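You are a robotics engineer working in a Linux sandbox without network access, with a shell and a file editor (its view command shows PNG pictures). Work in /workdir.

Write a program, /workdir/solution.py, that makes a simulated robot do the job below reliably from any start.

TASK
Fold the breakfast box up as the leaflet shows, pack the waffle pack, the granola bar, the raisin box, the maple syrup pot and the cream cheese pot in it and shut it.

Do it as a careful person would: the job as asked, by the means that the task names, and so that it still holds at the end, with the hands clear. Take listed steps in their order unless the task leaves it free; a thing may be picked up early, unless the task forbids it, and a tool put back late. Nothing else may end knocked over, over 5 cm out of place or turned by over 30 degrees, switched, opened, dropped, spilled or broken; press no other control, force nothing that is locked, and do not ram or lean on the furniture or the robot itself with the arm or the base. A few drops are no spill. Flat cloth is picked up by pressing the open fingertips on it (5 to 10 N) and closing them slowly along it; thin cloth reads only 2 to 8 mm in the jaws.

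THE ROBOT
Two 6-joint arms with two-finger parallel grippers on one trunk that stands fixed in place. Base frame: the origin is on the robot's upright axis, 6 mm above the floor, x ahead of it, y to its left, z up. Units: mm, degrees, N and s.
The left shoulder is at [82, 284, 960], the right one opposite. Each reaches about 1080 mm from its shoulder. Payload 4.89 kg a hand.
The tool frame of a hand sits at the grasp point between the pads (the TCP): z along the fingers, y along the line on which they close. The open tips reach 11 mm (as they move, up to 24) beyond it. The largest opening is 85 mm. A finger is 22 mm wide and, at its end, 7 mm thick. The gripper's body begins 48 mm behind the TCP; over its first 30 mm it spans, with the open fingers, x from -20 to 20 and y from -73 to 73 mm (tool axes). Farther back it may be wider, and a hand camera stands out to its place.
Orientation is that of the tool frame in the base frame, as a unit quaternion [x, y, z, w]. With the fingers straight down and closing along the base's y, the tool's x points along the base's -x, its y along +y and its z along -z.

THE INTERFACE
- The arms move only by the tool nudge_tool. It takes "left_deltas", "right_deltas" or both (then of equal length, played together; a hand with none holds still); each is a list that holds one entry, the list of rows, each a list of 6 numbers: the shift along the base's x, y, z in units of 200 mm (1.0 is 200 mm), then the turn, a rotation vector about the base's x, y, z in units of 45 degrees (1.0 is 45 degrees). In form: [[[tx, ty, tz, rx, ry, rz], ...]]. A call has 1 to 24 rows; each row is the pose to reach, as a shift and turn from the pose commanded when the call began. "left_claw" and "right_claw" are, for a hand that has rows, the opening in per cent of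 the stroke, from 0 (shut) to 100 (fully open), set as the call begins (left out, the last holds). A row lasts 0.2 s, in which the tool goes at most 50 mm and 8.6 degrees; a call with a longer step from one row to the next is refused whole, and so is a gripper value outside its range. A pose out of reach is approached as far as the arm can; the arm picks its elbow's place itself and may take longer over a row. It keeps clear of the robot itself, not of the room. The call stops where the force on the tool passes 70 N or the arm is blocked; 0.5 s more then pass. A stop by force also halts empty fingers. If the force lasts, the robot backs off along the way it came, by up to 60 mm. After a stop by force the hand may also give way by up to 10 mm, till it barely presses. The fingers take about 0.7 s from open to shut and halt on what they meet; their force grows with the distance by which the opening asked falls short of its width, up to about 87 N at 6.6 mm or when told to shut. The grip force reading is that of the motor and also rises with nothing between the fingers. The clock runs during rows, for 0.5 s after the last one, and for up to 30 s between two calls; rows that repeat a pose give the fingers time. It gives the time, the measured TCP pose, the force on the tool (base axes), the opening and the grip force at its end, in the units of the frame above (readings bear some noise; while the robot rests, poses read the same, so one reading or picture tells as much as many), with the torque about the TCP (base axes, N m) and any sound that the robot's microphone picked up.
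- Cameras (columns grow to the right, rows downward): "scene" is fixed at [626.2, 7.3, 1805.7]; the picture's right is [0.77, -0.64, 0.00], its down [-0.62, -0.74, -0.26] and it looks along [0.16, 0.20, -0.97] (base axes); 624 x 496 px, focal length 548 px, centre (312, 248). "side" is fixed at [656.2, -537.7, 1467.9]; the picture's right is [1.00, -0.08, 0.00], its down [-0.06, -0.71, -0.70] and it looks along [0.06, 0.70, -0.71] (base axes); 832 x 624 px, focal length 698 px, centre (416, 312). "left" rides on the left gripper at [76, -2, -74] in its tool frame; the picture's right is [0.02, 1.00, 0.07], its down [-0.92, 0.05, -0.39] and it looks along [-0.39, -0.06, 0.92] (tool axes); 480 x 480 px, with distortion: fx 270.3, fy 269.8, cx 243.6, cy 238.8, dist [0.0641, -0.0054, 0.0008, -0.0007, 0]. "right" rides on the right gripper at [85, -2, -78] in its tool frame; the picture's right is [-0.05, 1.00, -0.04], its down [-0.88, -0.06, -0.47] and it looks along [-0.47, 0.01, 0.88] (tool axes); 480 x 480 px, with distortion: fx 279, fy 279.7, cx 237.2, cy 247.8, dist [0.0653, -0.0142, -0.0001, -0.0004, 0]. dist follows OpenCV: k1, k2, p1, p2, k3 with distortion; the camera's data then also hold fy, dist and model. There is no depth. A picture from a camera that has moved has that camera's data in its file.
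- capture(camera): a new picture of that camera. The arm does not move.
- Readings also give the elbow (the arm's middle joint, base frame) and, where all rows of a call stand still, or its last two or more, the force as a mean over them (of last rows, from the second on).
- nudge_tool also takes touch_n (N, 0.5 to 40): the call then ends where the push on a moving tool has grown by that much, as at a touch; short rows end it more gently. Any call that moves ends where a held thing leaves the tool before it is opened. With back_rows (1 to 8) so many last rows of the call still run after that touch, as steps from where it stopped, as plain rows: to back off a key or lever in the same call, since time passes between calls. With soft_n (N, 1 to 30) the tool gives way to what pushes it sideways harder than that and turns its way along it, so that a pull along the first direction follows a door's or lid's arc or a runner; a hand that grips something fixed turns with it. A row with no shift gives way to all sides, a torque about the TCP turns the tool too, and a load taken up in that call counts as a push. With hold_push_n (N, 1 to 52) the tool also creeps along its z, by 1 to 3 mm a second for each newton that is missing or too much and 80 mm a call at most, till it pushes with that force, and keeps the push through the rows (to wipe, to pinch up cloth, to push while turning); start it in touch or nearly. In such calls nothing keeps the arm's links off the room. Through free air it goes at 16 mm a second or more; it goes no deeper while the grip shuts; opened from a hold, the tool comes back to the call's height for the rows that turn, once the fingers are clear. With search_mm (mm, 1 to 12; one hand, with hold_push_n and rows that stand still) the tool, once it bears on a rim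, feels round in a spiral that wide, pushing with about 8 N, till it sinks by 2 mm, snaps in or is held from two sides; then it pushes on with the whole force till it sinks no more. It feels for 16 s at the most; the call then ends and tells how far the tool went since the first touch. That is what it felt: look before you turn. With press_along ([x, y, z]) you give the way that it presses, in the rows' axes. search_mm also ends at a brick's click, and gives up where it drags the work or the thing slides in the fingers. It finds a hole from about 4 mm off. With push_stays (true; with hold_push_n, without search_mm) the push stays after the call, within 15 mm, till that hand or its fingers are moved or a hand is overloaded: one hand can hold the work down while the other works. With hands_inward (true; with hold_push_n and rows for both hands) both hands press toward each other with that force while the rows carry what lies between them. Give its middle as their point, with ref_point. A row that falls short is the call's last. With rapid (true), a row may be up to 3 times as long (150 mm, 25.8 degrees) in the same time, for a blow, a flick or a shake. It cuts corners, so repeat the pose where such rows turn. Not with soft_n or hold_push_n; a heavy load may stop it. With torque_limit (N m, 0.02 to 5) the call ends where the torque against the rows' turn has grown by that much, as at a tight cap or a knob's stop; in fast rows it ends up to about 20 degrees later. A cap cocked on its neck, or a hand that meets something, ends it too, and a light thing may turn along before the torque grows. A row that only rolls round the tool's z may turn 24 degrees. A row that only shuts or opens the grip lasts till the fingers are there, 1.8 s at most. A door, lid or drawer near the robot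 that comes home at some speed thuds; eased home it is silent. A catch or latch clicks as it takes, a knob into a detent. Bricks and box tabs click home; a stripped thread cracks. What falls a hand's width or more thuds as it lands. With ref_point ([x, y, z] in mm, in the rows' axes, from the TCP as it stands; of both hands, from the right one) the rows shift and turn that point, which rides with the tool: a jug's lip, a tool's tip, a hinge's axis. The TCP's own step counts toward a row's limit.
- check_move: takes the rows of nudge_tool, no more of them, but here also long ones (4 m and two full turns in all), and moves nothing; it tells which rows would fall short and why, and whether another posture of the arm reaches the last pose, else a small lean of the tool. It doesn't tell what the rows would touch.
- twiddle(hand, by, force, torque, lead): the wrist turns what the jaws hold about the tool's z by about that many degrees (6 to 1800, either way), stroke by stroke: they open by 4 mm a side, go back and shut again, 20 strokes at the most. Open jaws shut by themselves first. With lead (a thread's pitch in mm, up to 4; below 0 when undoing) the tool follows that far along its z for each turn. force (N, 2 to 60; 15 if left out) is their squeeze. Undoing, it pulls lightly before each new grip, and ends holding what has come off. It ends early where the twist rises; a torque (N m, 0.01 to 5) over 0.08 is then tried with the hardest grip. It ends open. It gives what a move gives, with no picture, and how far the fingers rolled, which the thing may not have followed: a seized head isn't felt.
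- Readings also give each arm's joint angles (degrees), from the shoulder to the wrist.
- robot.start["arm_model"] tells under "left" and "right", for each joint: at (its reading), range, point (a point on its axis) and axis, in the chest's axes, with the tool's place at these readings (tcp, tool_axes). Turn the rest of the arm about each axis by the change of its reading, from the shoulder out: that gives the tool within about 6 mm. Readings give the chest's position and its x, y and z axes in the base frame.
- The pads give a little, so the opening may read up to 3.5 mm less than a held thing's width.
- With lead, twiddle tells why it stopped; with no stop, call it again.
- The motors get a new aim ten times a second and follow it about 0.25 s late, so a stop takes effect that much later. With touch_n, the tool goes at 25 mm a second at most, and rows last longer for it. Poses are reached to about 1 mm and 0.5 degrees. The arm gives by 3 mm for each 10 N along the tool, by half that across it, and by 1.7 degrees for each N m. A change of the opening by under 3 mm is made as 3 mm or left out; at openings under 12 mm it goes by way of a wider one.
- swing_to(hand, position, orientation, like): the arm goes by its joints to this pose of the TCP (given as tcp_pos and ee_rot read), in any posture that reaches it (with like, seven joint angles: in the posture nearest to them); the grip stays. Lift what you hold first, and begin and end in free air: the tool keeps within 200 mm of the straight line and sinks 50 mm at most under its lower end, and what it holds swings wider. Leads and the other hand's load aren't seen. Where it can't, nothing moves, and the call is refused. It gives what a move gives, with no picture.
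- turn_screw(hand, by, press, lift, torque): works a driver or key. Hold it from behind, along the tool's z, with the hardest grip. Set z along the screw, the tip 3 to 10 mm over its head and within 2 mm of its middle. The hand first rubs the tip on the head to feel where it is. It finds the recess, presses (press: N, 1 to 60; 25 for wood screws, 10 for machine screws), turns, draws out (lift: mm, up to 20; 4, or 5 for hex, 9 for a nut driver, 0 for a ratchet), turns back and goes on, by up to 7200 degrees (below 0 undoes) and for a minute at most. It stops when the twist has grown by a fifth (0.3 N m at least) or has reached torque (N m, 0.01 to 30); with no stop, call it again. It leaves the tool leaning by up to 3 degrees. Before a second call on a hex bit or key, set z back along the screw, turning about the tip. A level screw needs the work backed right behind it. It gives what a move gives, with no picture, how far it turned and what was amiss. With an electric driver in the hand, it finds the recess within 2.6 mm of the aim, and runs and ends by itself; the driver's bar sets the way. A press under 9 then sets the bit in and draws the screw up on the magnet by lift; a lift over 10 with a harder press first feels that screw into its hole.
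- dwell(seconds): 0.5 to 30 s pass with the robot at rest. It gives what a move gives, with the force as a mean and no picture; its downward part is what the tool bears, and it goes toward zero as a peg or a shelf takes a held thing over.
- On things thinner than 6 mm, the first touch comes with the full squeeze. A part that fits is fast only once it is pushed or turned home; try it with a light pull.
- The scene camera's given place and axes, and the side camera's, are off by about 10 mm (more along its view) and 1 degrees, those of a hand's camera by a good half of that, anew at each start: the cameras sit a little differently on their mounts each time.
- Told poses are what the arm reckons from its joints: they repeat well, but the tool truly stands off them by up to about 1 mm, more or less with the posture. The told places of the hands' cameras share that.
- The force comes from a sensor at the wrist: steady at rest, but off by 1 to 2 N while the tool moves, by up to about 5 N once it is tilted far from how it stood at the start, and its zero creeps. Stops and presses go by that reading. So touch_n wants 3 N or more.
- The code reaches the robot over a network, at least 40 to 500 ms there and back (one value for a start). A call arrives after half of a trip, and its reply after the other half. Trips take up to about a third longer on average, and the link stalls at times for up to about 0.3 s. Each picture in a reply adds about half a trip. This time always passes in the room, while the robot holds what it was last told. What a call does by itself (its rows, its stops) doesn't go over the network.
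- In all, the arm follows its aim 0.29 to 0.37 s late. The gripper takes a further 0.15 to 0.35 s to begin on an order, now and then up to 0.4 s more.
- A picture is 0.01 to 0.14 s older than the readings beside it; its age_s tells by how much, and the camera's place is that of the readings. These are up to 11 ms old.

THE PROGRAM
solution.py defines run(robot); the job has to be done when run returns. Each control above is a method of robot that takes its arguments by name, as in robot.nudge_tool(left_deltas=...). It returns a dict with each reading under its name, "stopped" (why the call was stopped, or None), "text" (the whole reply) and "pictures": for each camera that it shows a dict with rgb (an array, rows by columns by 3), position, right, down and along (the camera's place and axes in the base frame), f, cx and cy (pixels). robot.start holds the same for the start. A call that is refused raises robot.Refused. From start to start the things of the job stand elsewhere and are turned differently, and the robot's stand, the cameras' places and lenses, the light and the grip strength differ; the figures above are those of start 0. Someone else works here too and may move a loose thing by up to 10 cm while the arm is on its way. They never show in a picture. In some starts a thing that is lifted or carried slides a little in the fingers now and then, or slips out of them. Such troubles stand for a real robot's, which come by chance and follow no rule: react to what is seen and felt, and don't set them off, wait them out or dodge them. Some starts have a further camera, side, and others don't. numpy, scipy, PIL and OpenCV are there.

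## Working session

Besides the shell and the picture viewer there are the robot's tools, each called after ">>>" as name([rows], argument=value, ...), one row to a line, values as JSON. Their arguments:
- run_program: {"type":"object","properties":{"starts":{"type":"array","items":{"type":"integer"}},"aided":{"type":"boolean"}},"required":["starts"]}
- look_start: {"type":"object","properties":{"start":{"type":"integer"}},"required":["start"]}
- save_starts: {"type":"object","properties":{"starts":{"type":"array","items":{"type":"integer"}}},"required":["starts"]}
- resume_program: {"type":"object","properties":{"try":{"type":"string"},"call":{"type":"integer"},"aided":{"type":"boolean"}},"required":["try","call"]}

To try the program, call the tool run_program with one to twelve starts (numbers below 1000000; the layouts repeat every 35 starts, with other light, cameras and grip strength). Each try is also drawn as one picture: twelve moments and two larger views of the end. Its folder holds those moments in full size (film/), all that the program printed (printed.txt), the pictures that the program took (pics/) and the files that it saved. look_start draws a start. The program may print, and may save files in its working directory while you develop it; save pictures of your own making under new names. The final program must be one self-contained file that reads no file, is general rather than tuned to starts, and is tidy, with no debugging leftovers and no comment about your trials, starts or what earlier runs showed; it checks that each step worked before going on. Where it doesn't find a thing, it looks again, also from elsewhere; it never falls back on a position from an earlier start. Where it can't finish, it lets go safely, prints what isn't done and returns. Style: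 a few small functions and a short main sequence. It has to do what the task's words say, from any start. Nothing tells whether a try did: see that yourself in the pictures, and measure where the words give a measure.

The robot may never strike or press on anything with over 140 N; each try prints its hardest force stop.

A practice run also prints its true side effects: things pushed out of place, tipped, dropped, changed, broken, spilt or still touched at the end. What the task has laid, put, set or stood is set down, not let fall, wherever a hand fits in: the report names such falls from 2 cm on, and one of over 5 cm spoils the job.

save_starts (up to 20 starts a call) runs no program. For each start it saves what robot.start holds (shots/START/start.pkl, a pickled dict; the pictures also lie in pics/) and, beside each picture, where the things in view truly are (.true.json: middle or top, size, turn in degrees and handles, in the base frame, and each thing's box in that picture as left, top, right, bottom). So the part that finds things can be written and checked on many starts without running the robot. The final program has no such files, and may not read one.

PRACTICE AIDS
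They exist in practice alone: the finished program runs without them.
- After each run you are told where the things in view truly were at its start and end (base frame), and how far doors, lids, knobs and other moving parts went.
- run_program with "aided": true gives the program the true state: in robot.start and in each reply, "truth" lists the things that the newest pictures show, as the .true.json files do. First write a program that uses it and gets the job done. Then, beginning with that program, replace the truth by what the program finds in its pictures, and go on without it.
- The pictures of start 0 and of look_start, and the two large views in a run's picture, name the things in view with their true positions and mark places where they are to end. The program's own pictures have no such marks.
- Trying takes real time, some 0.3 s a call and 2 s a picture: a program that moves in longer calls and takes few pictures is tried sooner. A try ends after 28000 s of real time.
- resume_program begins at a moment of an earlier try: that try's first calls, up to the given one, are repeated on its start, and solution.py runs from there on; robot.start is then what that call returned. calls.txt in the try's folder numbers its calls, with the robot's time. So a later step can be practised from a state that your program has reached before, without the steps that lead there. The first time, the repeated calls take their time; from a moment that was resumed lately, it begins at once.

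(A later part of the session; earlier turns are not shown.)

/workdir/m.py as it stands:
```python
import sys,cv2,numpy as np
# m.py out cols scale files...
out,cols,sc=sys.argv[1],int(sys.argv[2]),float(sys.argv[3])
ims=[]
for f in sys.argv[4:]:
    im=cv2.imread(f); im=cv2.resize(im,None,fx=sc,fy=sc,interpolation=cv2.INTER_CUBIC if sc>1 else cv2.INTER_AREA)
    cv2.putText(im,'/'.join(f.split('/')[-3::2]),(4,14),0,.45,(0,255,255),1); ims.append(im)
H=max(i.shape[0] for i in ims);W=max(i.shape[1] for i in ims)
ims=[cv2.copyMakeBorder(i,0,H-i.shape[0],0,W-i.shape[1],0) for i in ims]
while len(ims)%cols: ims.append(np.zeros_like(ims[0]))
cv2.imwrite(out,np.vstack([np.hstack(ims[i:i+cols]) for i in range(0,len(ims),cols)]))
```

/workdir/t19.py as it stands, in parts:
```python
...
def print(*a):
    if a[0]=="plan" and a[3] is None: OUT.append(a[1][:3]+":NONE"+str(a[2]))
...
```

View /tmp/before.png

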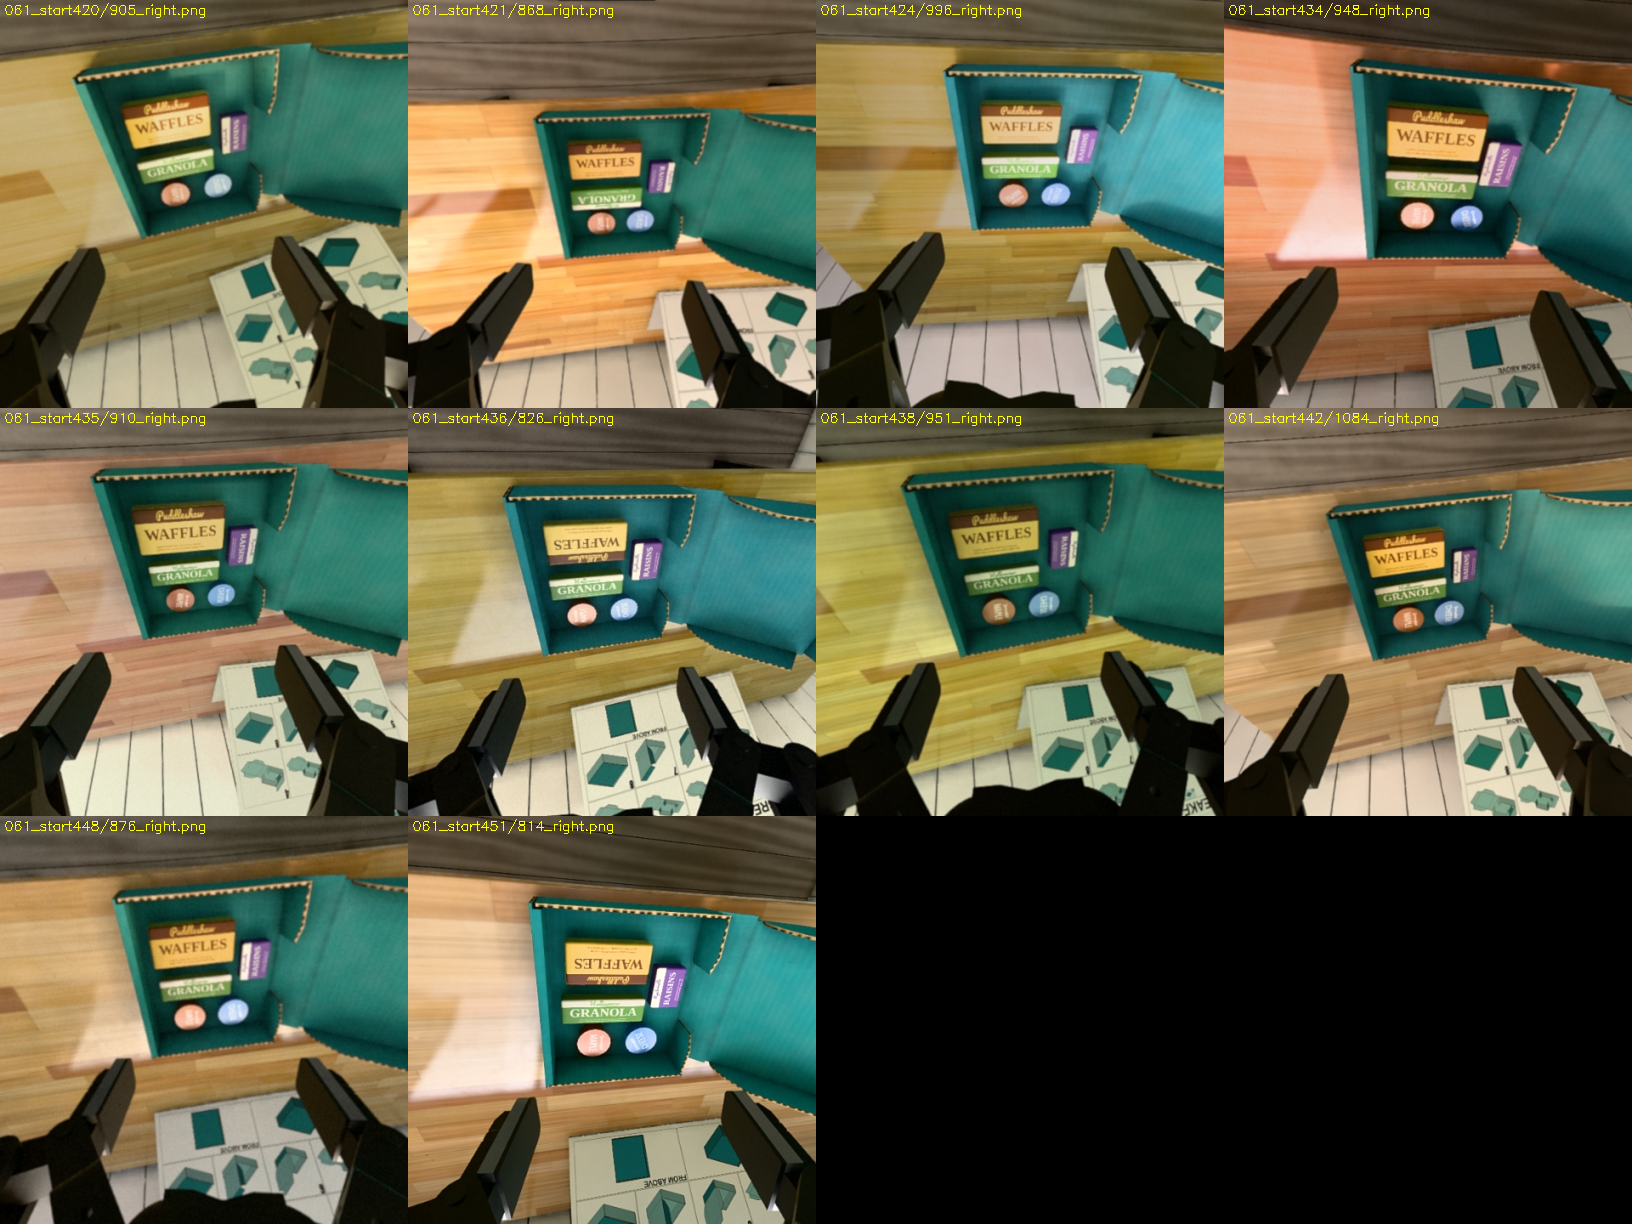

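View /tmp/after.png

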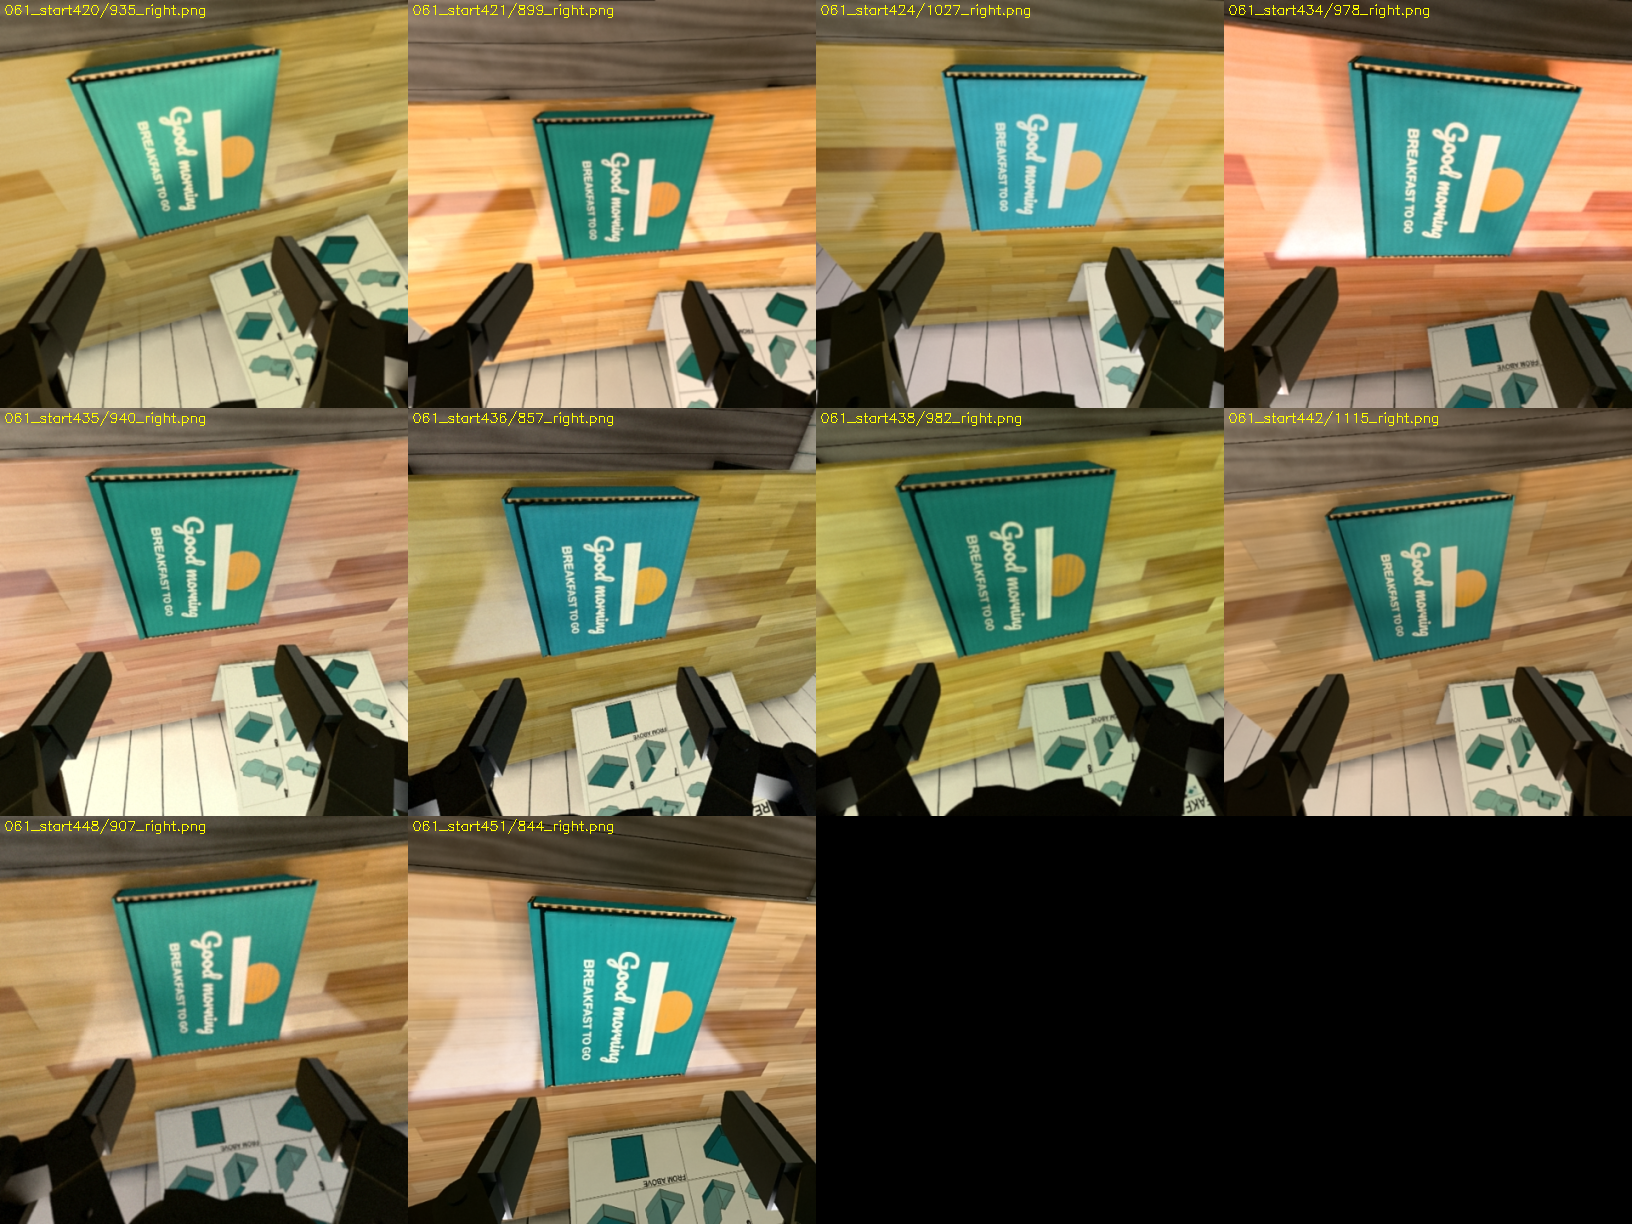

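```bash
cd /workdir && head -5 runs/061_start442/calls.txt | cut -c1-300; for d in runs/061_*; do echo $d calls $(wc -l < $d/calls.txt) left: $(grep -c "left the tool" $d/calls.txt) thud: $(grep -ci "thud" $d/calls.txt) stop: $(grep -ci "stop" $d/calls.txt) last: $(tail -1 $d/calls.txt | cut -c1-80); cmp $d/solution.py solution.py; done; cat runs/061_*/calls.txt | sed -E 's/[-0-9.]+/N/g' | sort | uniq -c | sort -rn | head -30 | cut -c1-220
```

```text
1 1.8 s nudge_tool
2 2.8 s dwell
3 4.7 s nudge_tool
4 6.5 s nudge_tool
5 7.5 s dwell
runs/061_start420 calls 877 left: 0 thud: 0 stop: 0 last: 877 1610.4 s nudge_tool
runs/061_start421 calls 840 left: 0 thud: 0 stop: 0 last: 840 1663.4 s nudge_tool
runs/061_start424 calls 965 left: 0 thud: 0 stop: 0 last: 965 1794.3 s nudge_tool
runs/061_start434 calls 922 left: 0 thud: 0 stop: 0 last: 922 1635.3 s nudge_tool
runs/061_start435 calls 885 left: 0 thud: 0 stop: 0 last: 885 1513.1 s nudge_tool
runs/061_start436 calls 799 left: 0 thud: 0 stop: 0 last: 799 1527.9 s nudge_tool
runs/061_start438 calls 925 left: 0 thud: 0 stop: 0 last: 925 1586.1 s nudge_tool
runs/061_start442 calls 1055 left: 0 thud: 0 stop: 0 last: 1055 1802.1 s nudge_tool
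runs/061_start448 calls 851 left: 0 thud: 0 stop: 0 last: 851 1484.9 s nudge_tool
runs/061_start451 calls 790 left: 0 thud: 0 stop: 0 last: 790 1372.3 s nudge_tool
   5412 N N s nudge_tool
   2877 N N s dwell
    620 N N s capture
```

```bash
cd /workdir && python3 - <<'E'
import ast,re
s=open('solution.py').read(); t=ast.parse(s)
names=[n.name for n in ast.walk(t) if isinstance(n,(ast.FunctionDef,ast.ClassDef))]+[a.asname or a.name for n in ast.walk(t) if isinstance(n,(ast.Import,ast.ImportFrom)) for a in n.names]
print('unused:',[n for n in set(names) if len(re.findall(r'\b'+n+r'\b',s))<2])
print(re.findall(r'.*(?:open\(|truth|imwrite|pickle|\.save).*',s))
E
```

```text
unused: ['run']
[]
```

```bash
cd /workdir && for s in 442 424; do d=runs/061_start$s; F=$(ls $d/pics | grep png | grep -v -e scene -e side | sort -n | tail -n +13 | sed "s#^#$d/pics/#"); echo $F | wc -w; python3 m.py /tmp/all$s.png 10 0.4 $F; done; for d in runs/061_*; do echo $d $(ls $d/pics/*.png | wc -l); done
```

```text
55
52
runs/061_start420 70
runs/061_start421 62
runs/061_start424 68
runs/061_start434 66
runs/061_start435 65
runs/061_start436 62
runs/061_start438 68
runs/061_start442 71
runs/061_start448 66
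runs/061_start451 62
```

View /tmp/all442.png

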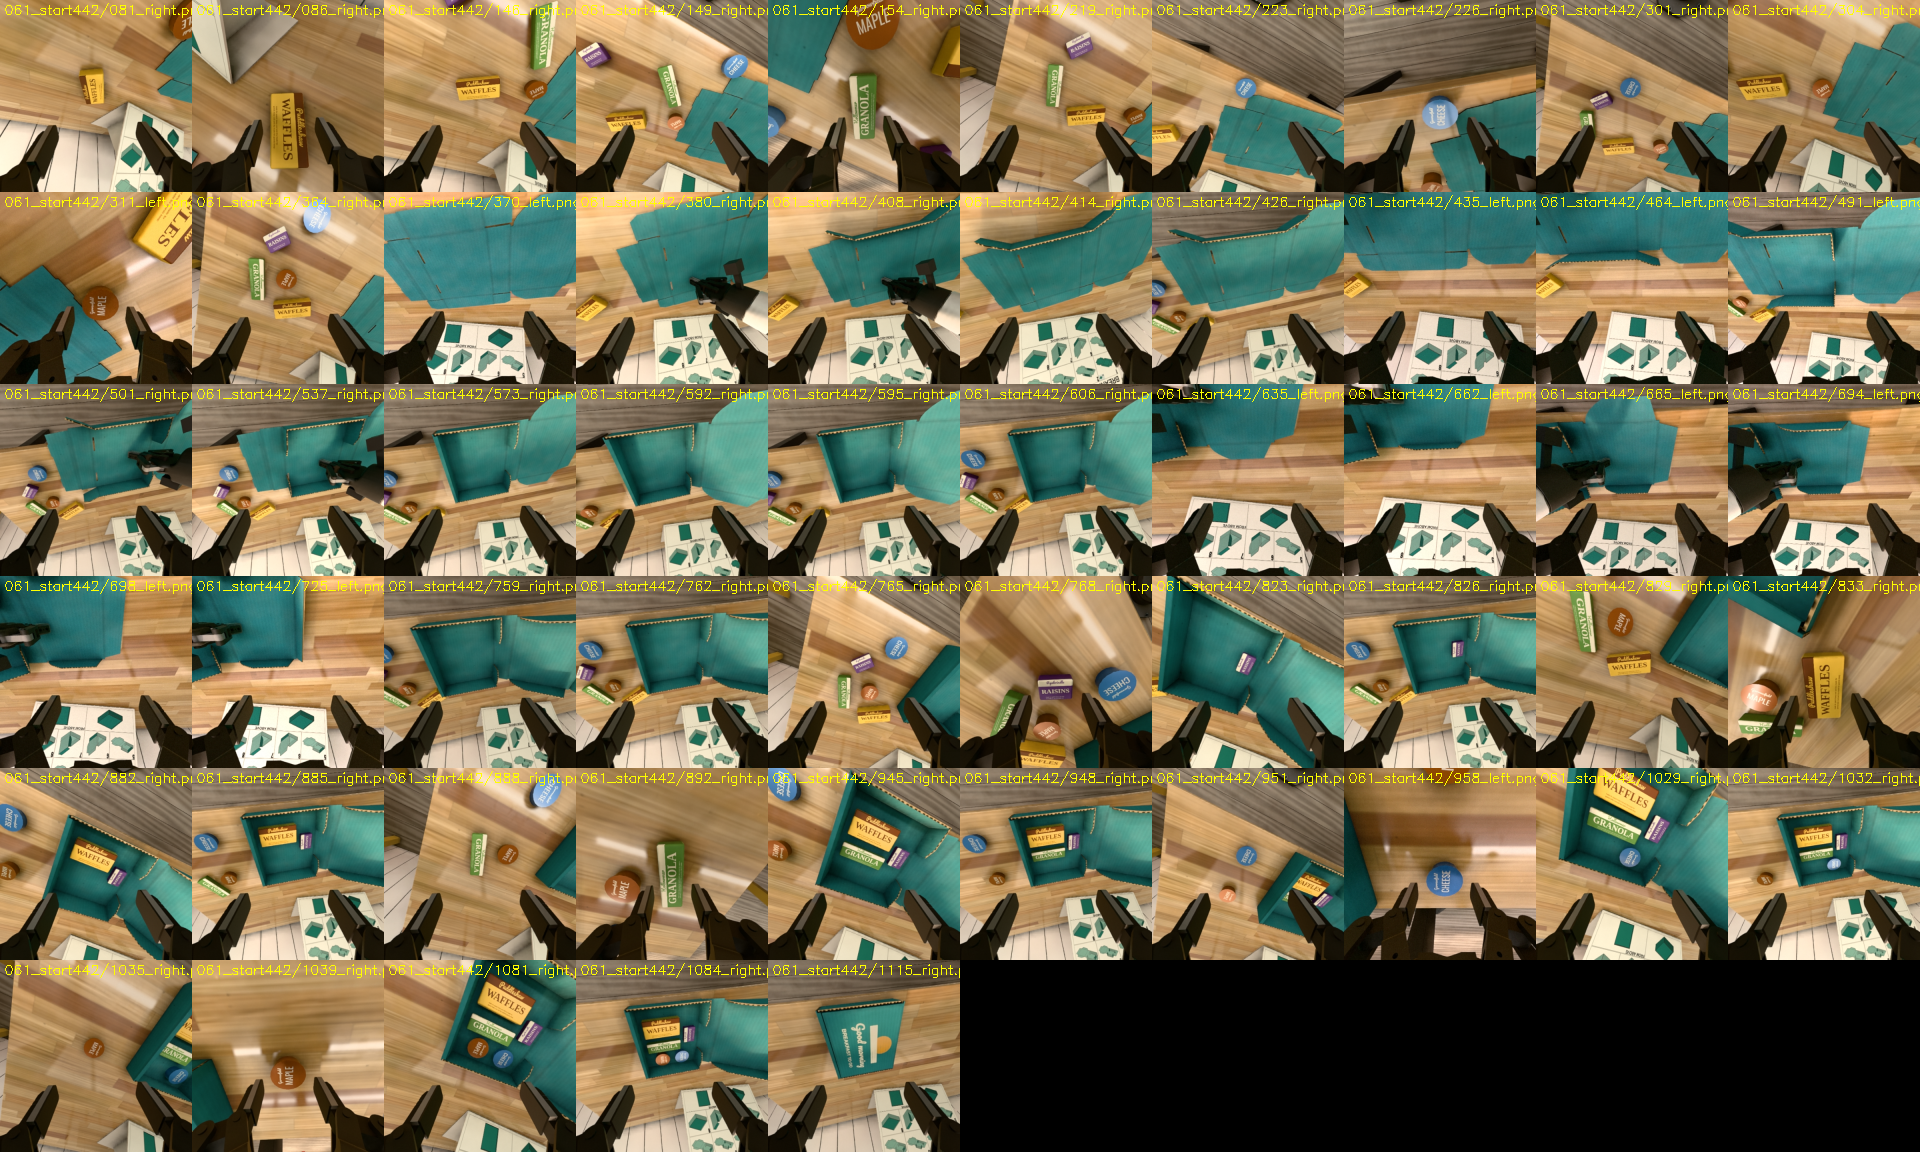

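View /tmp/all424.png

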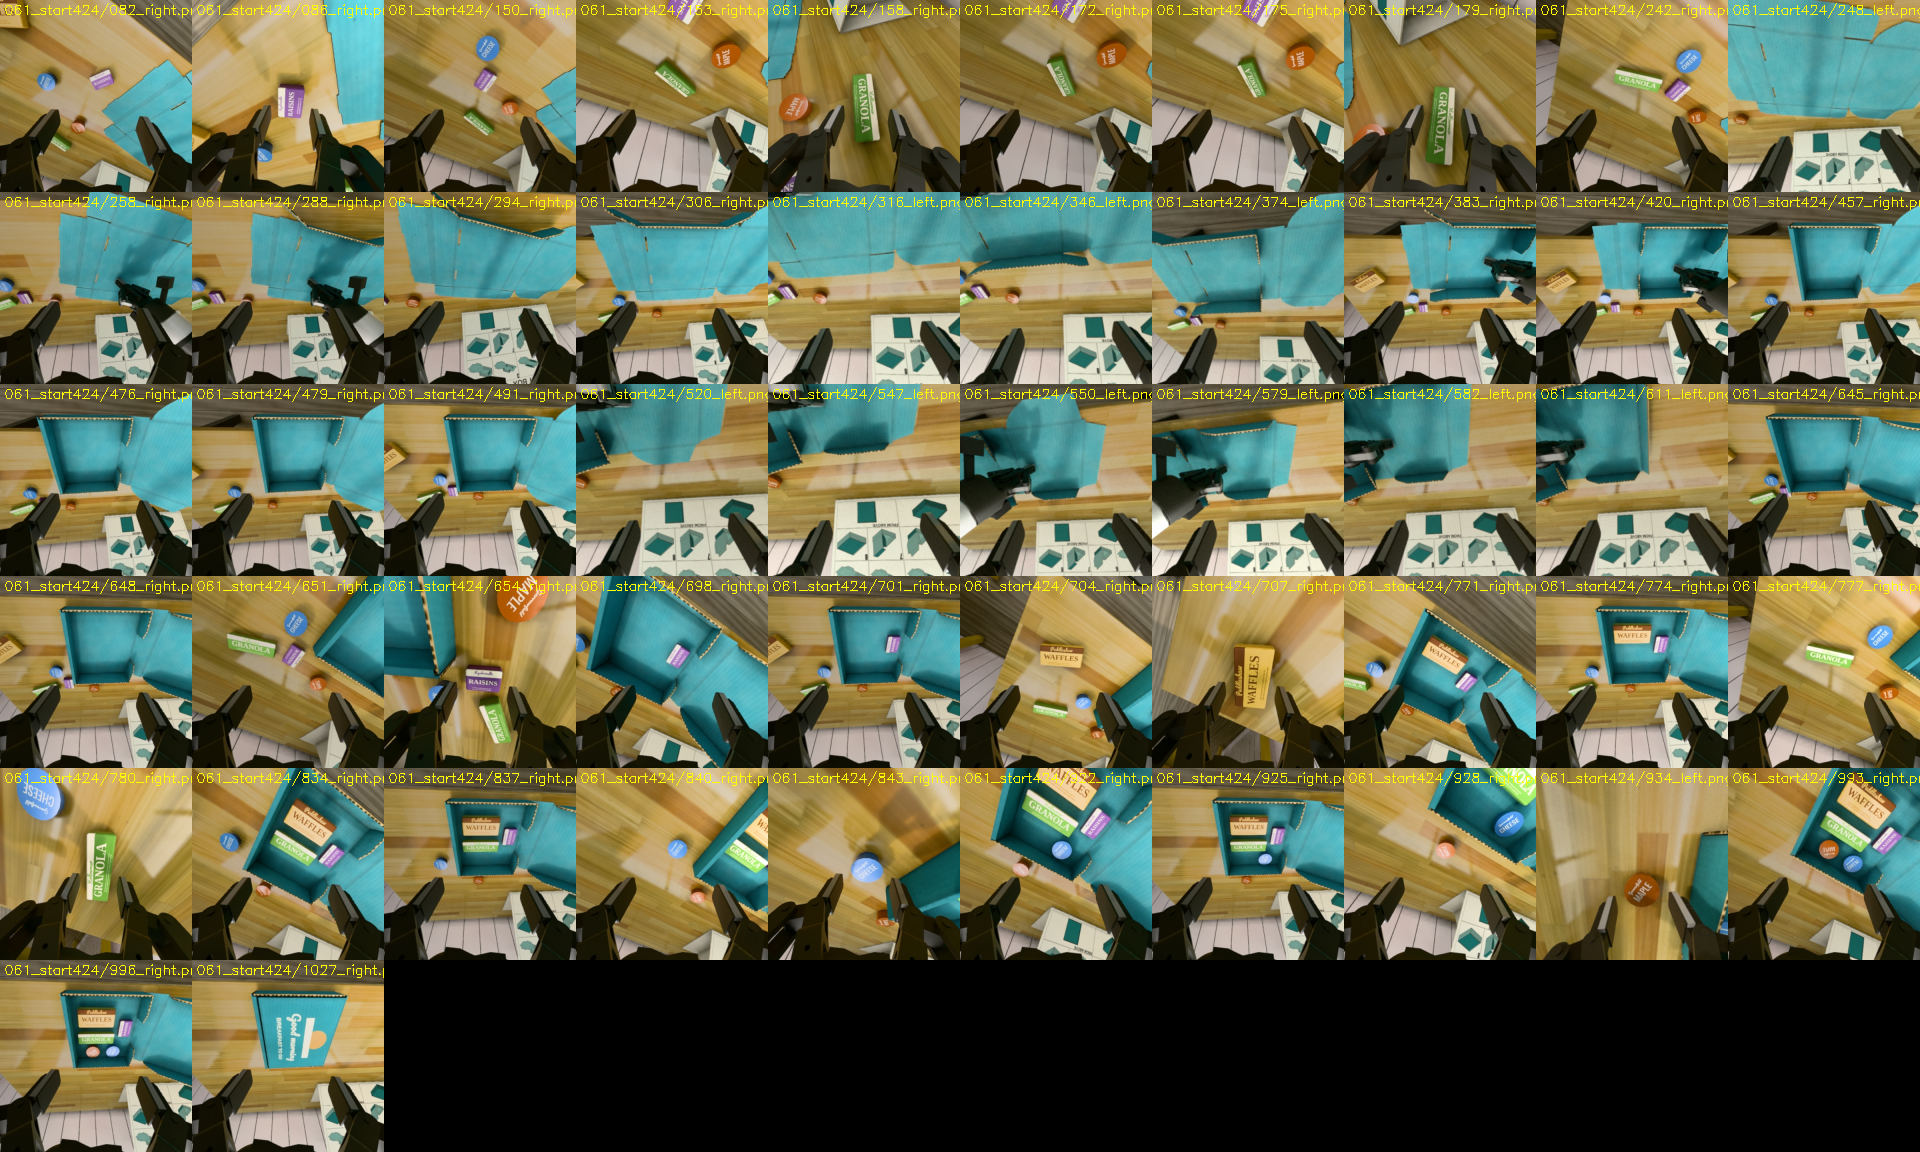

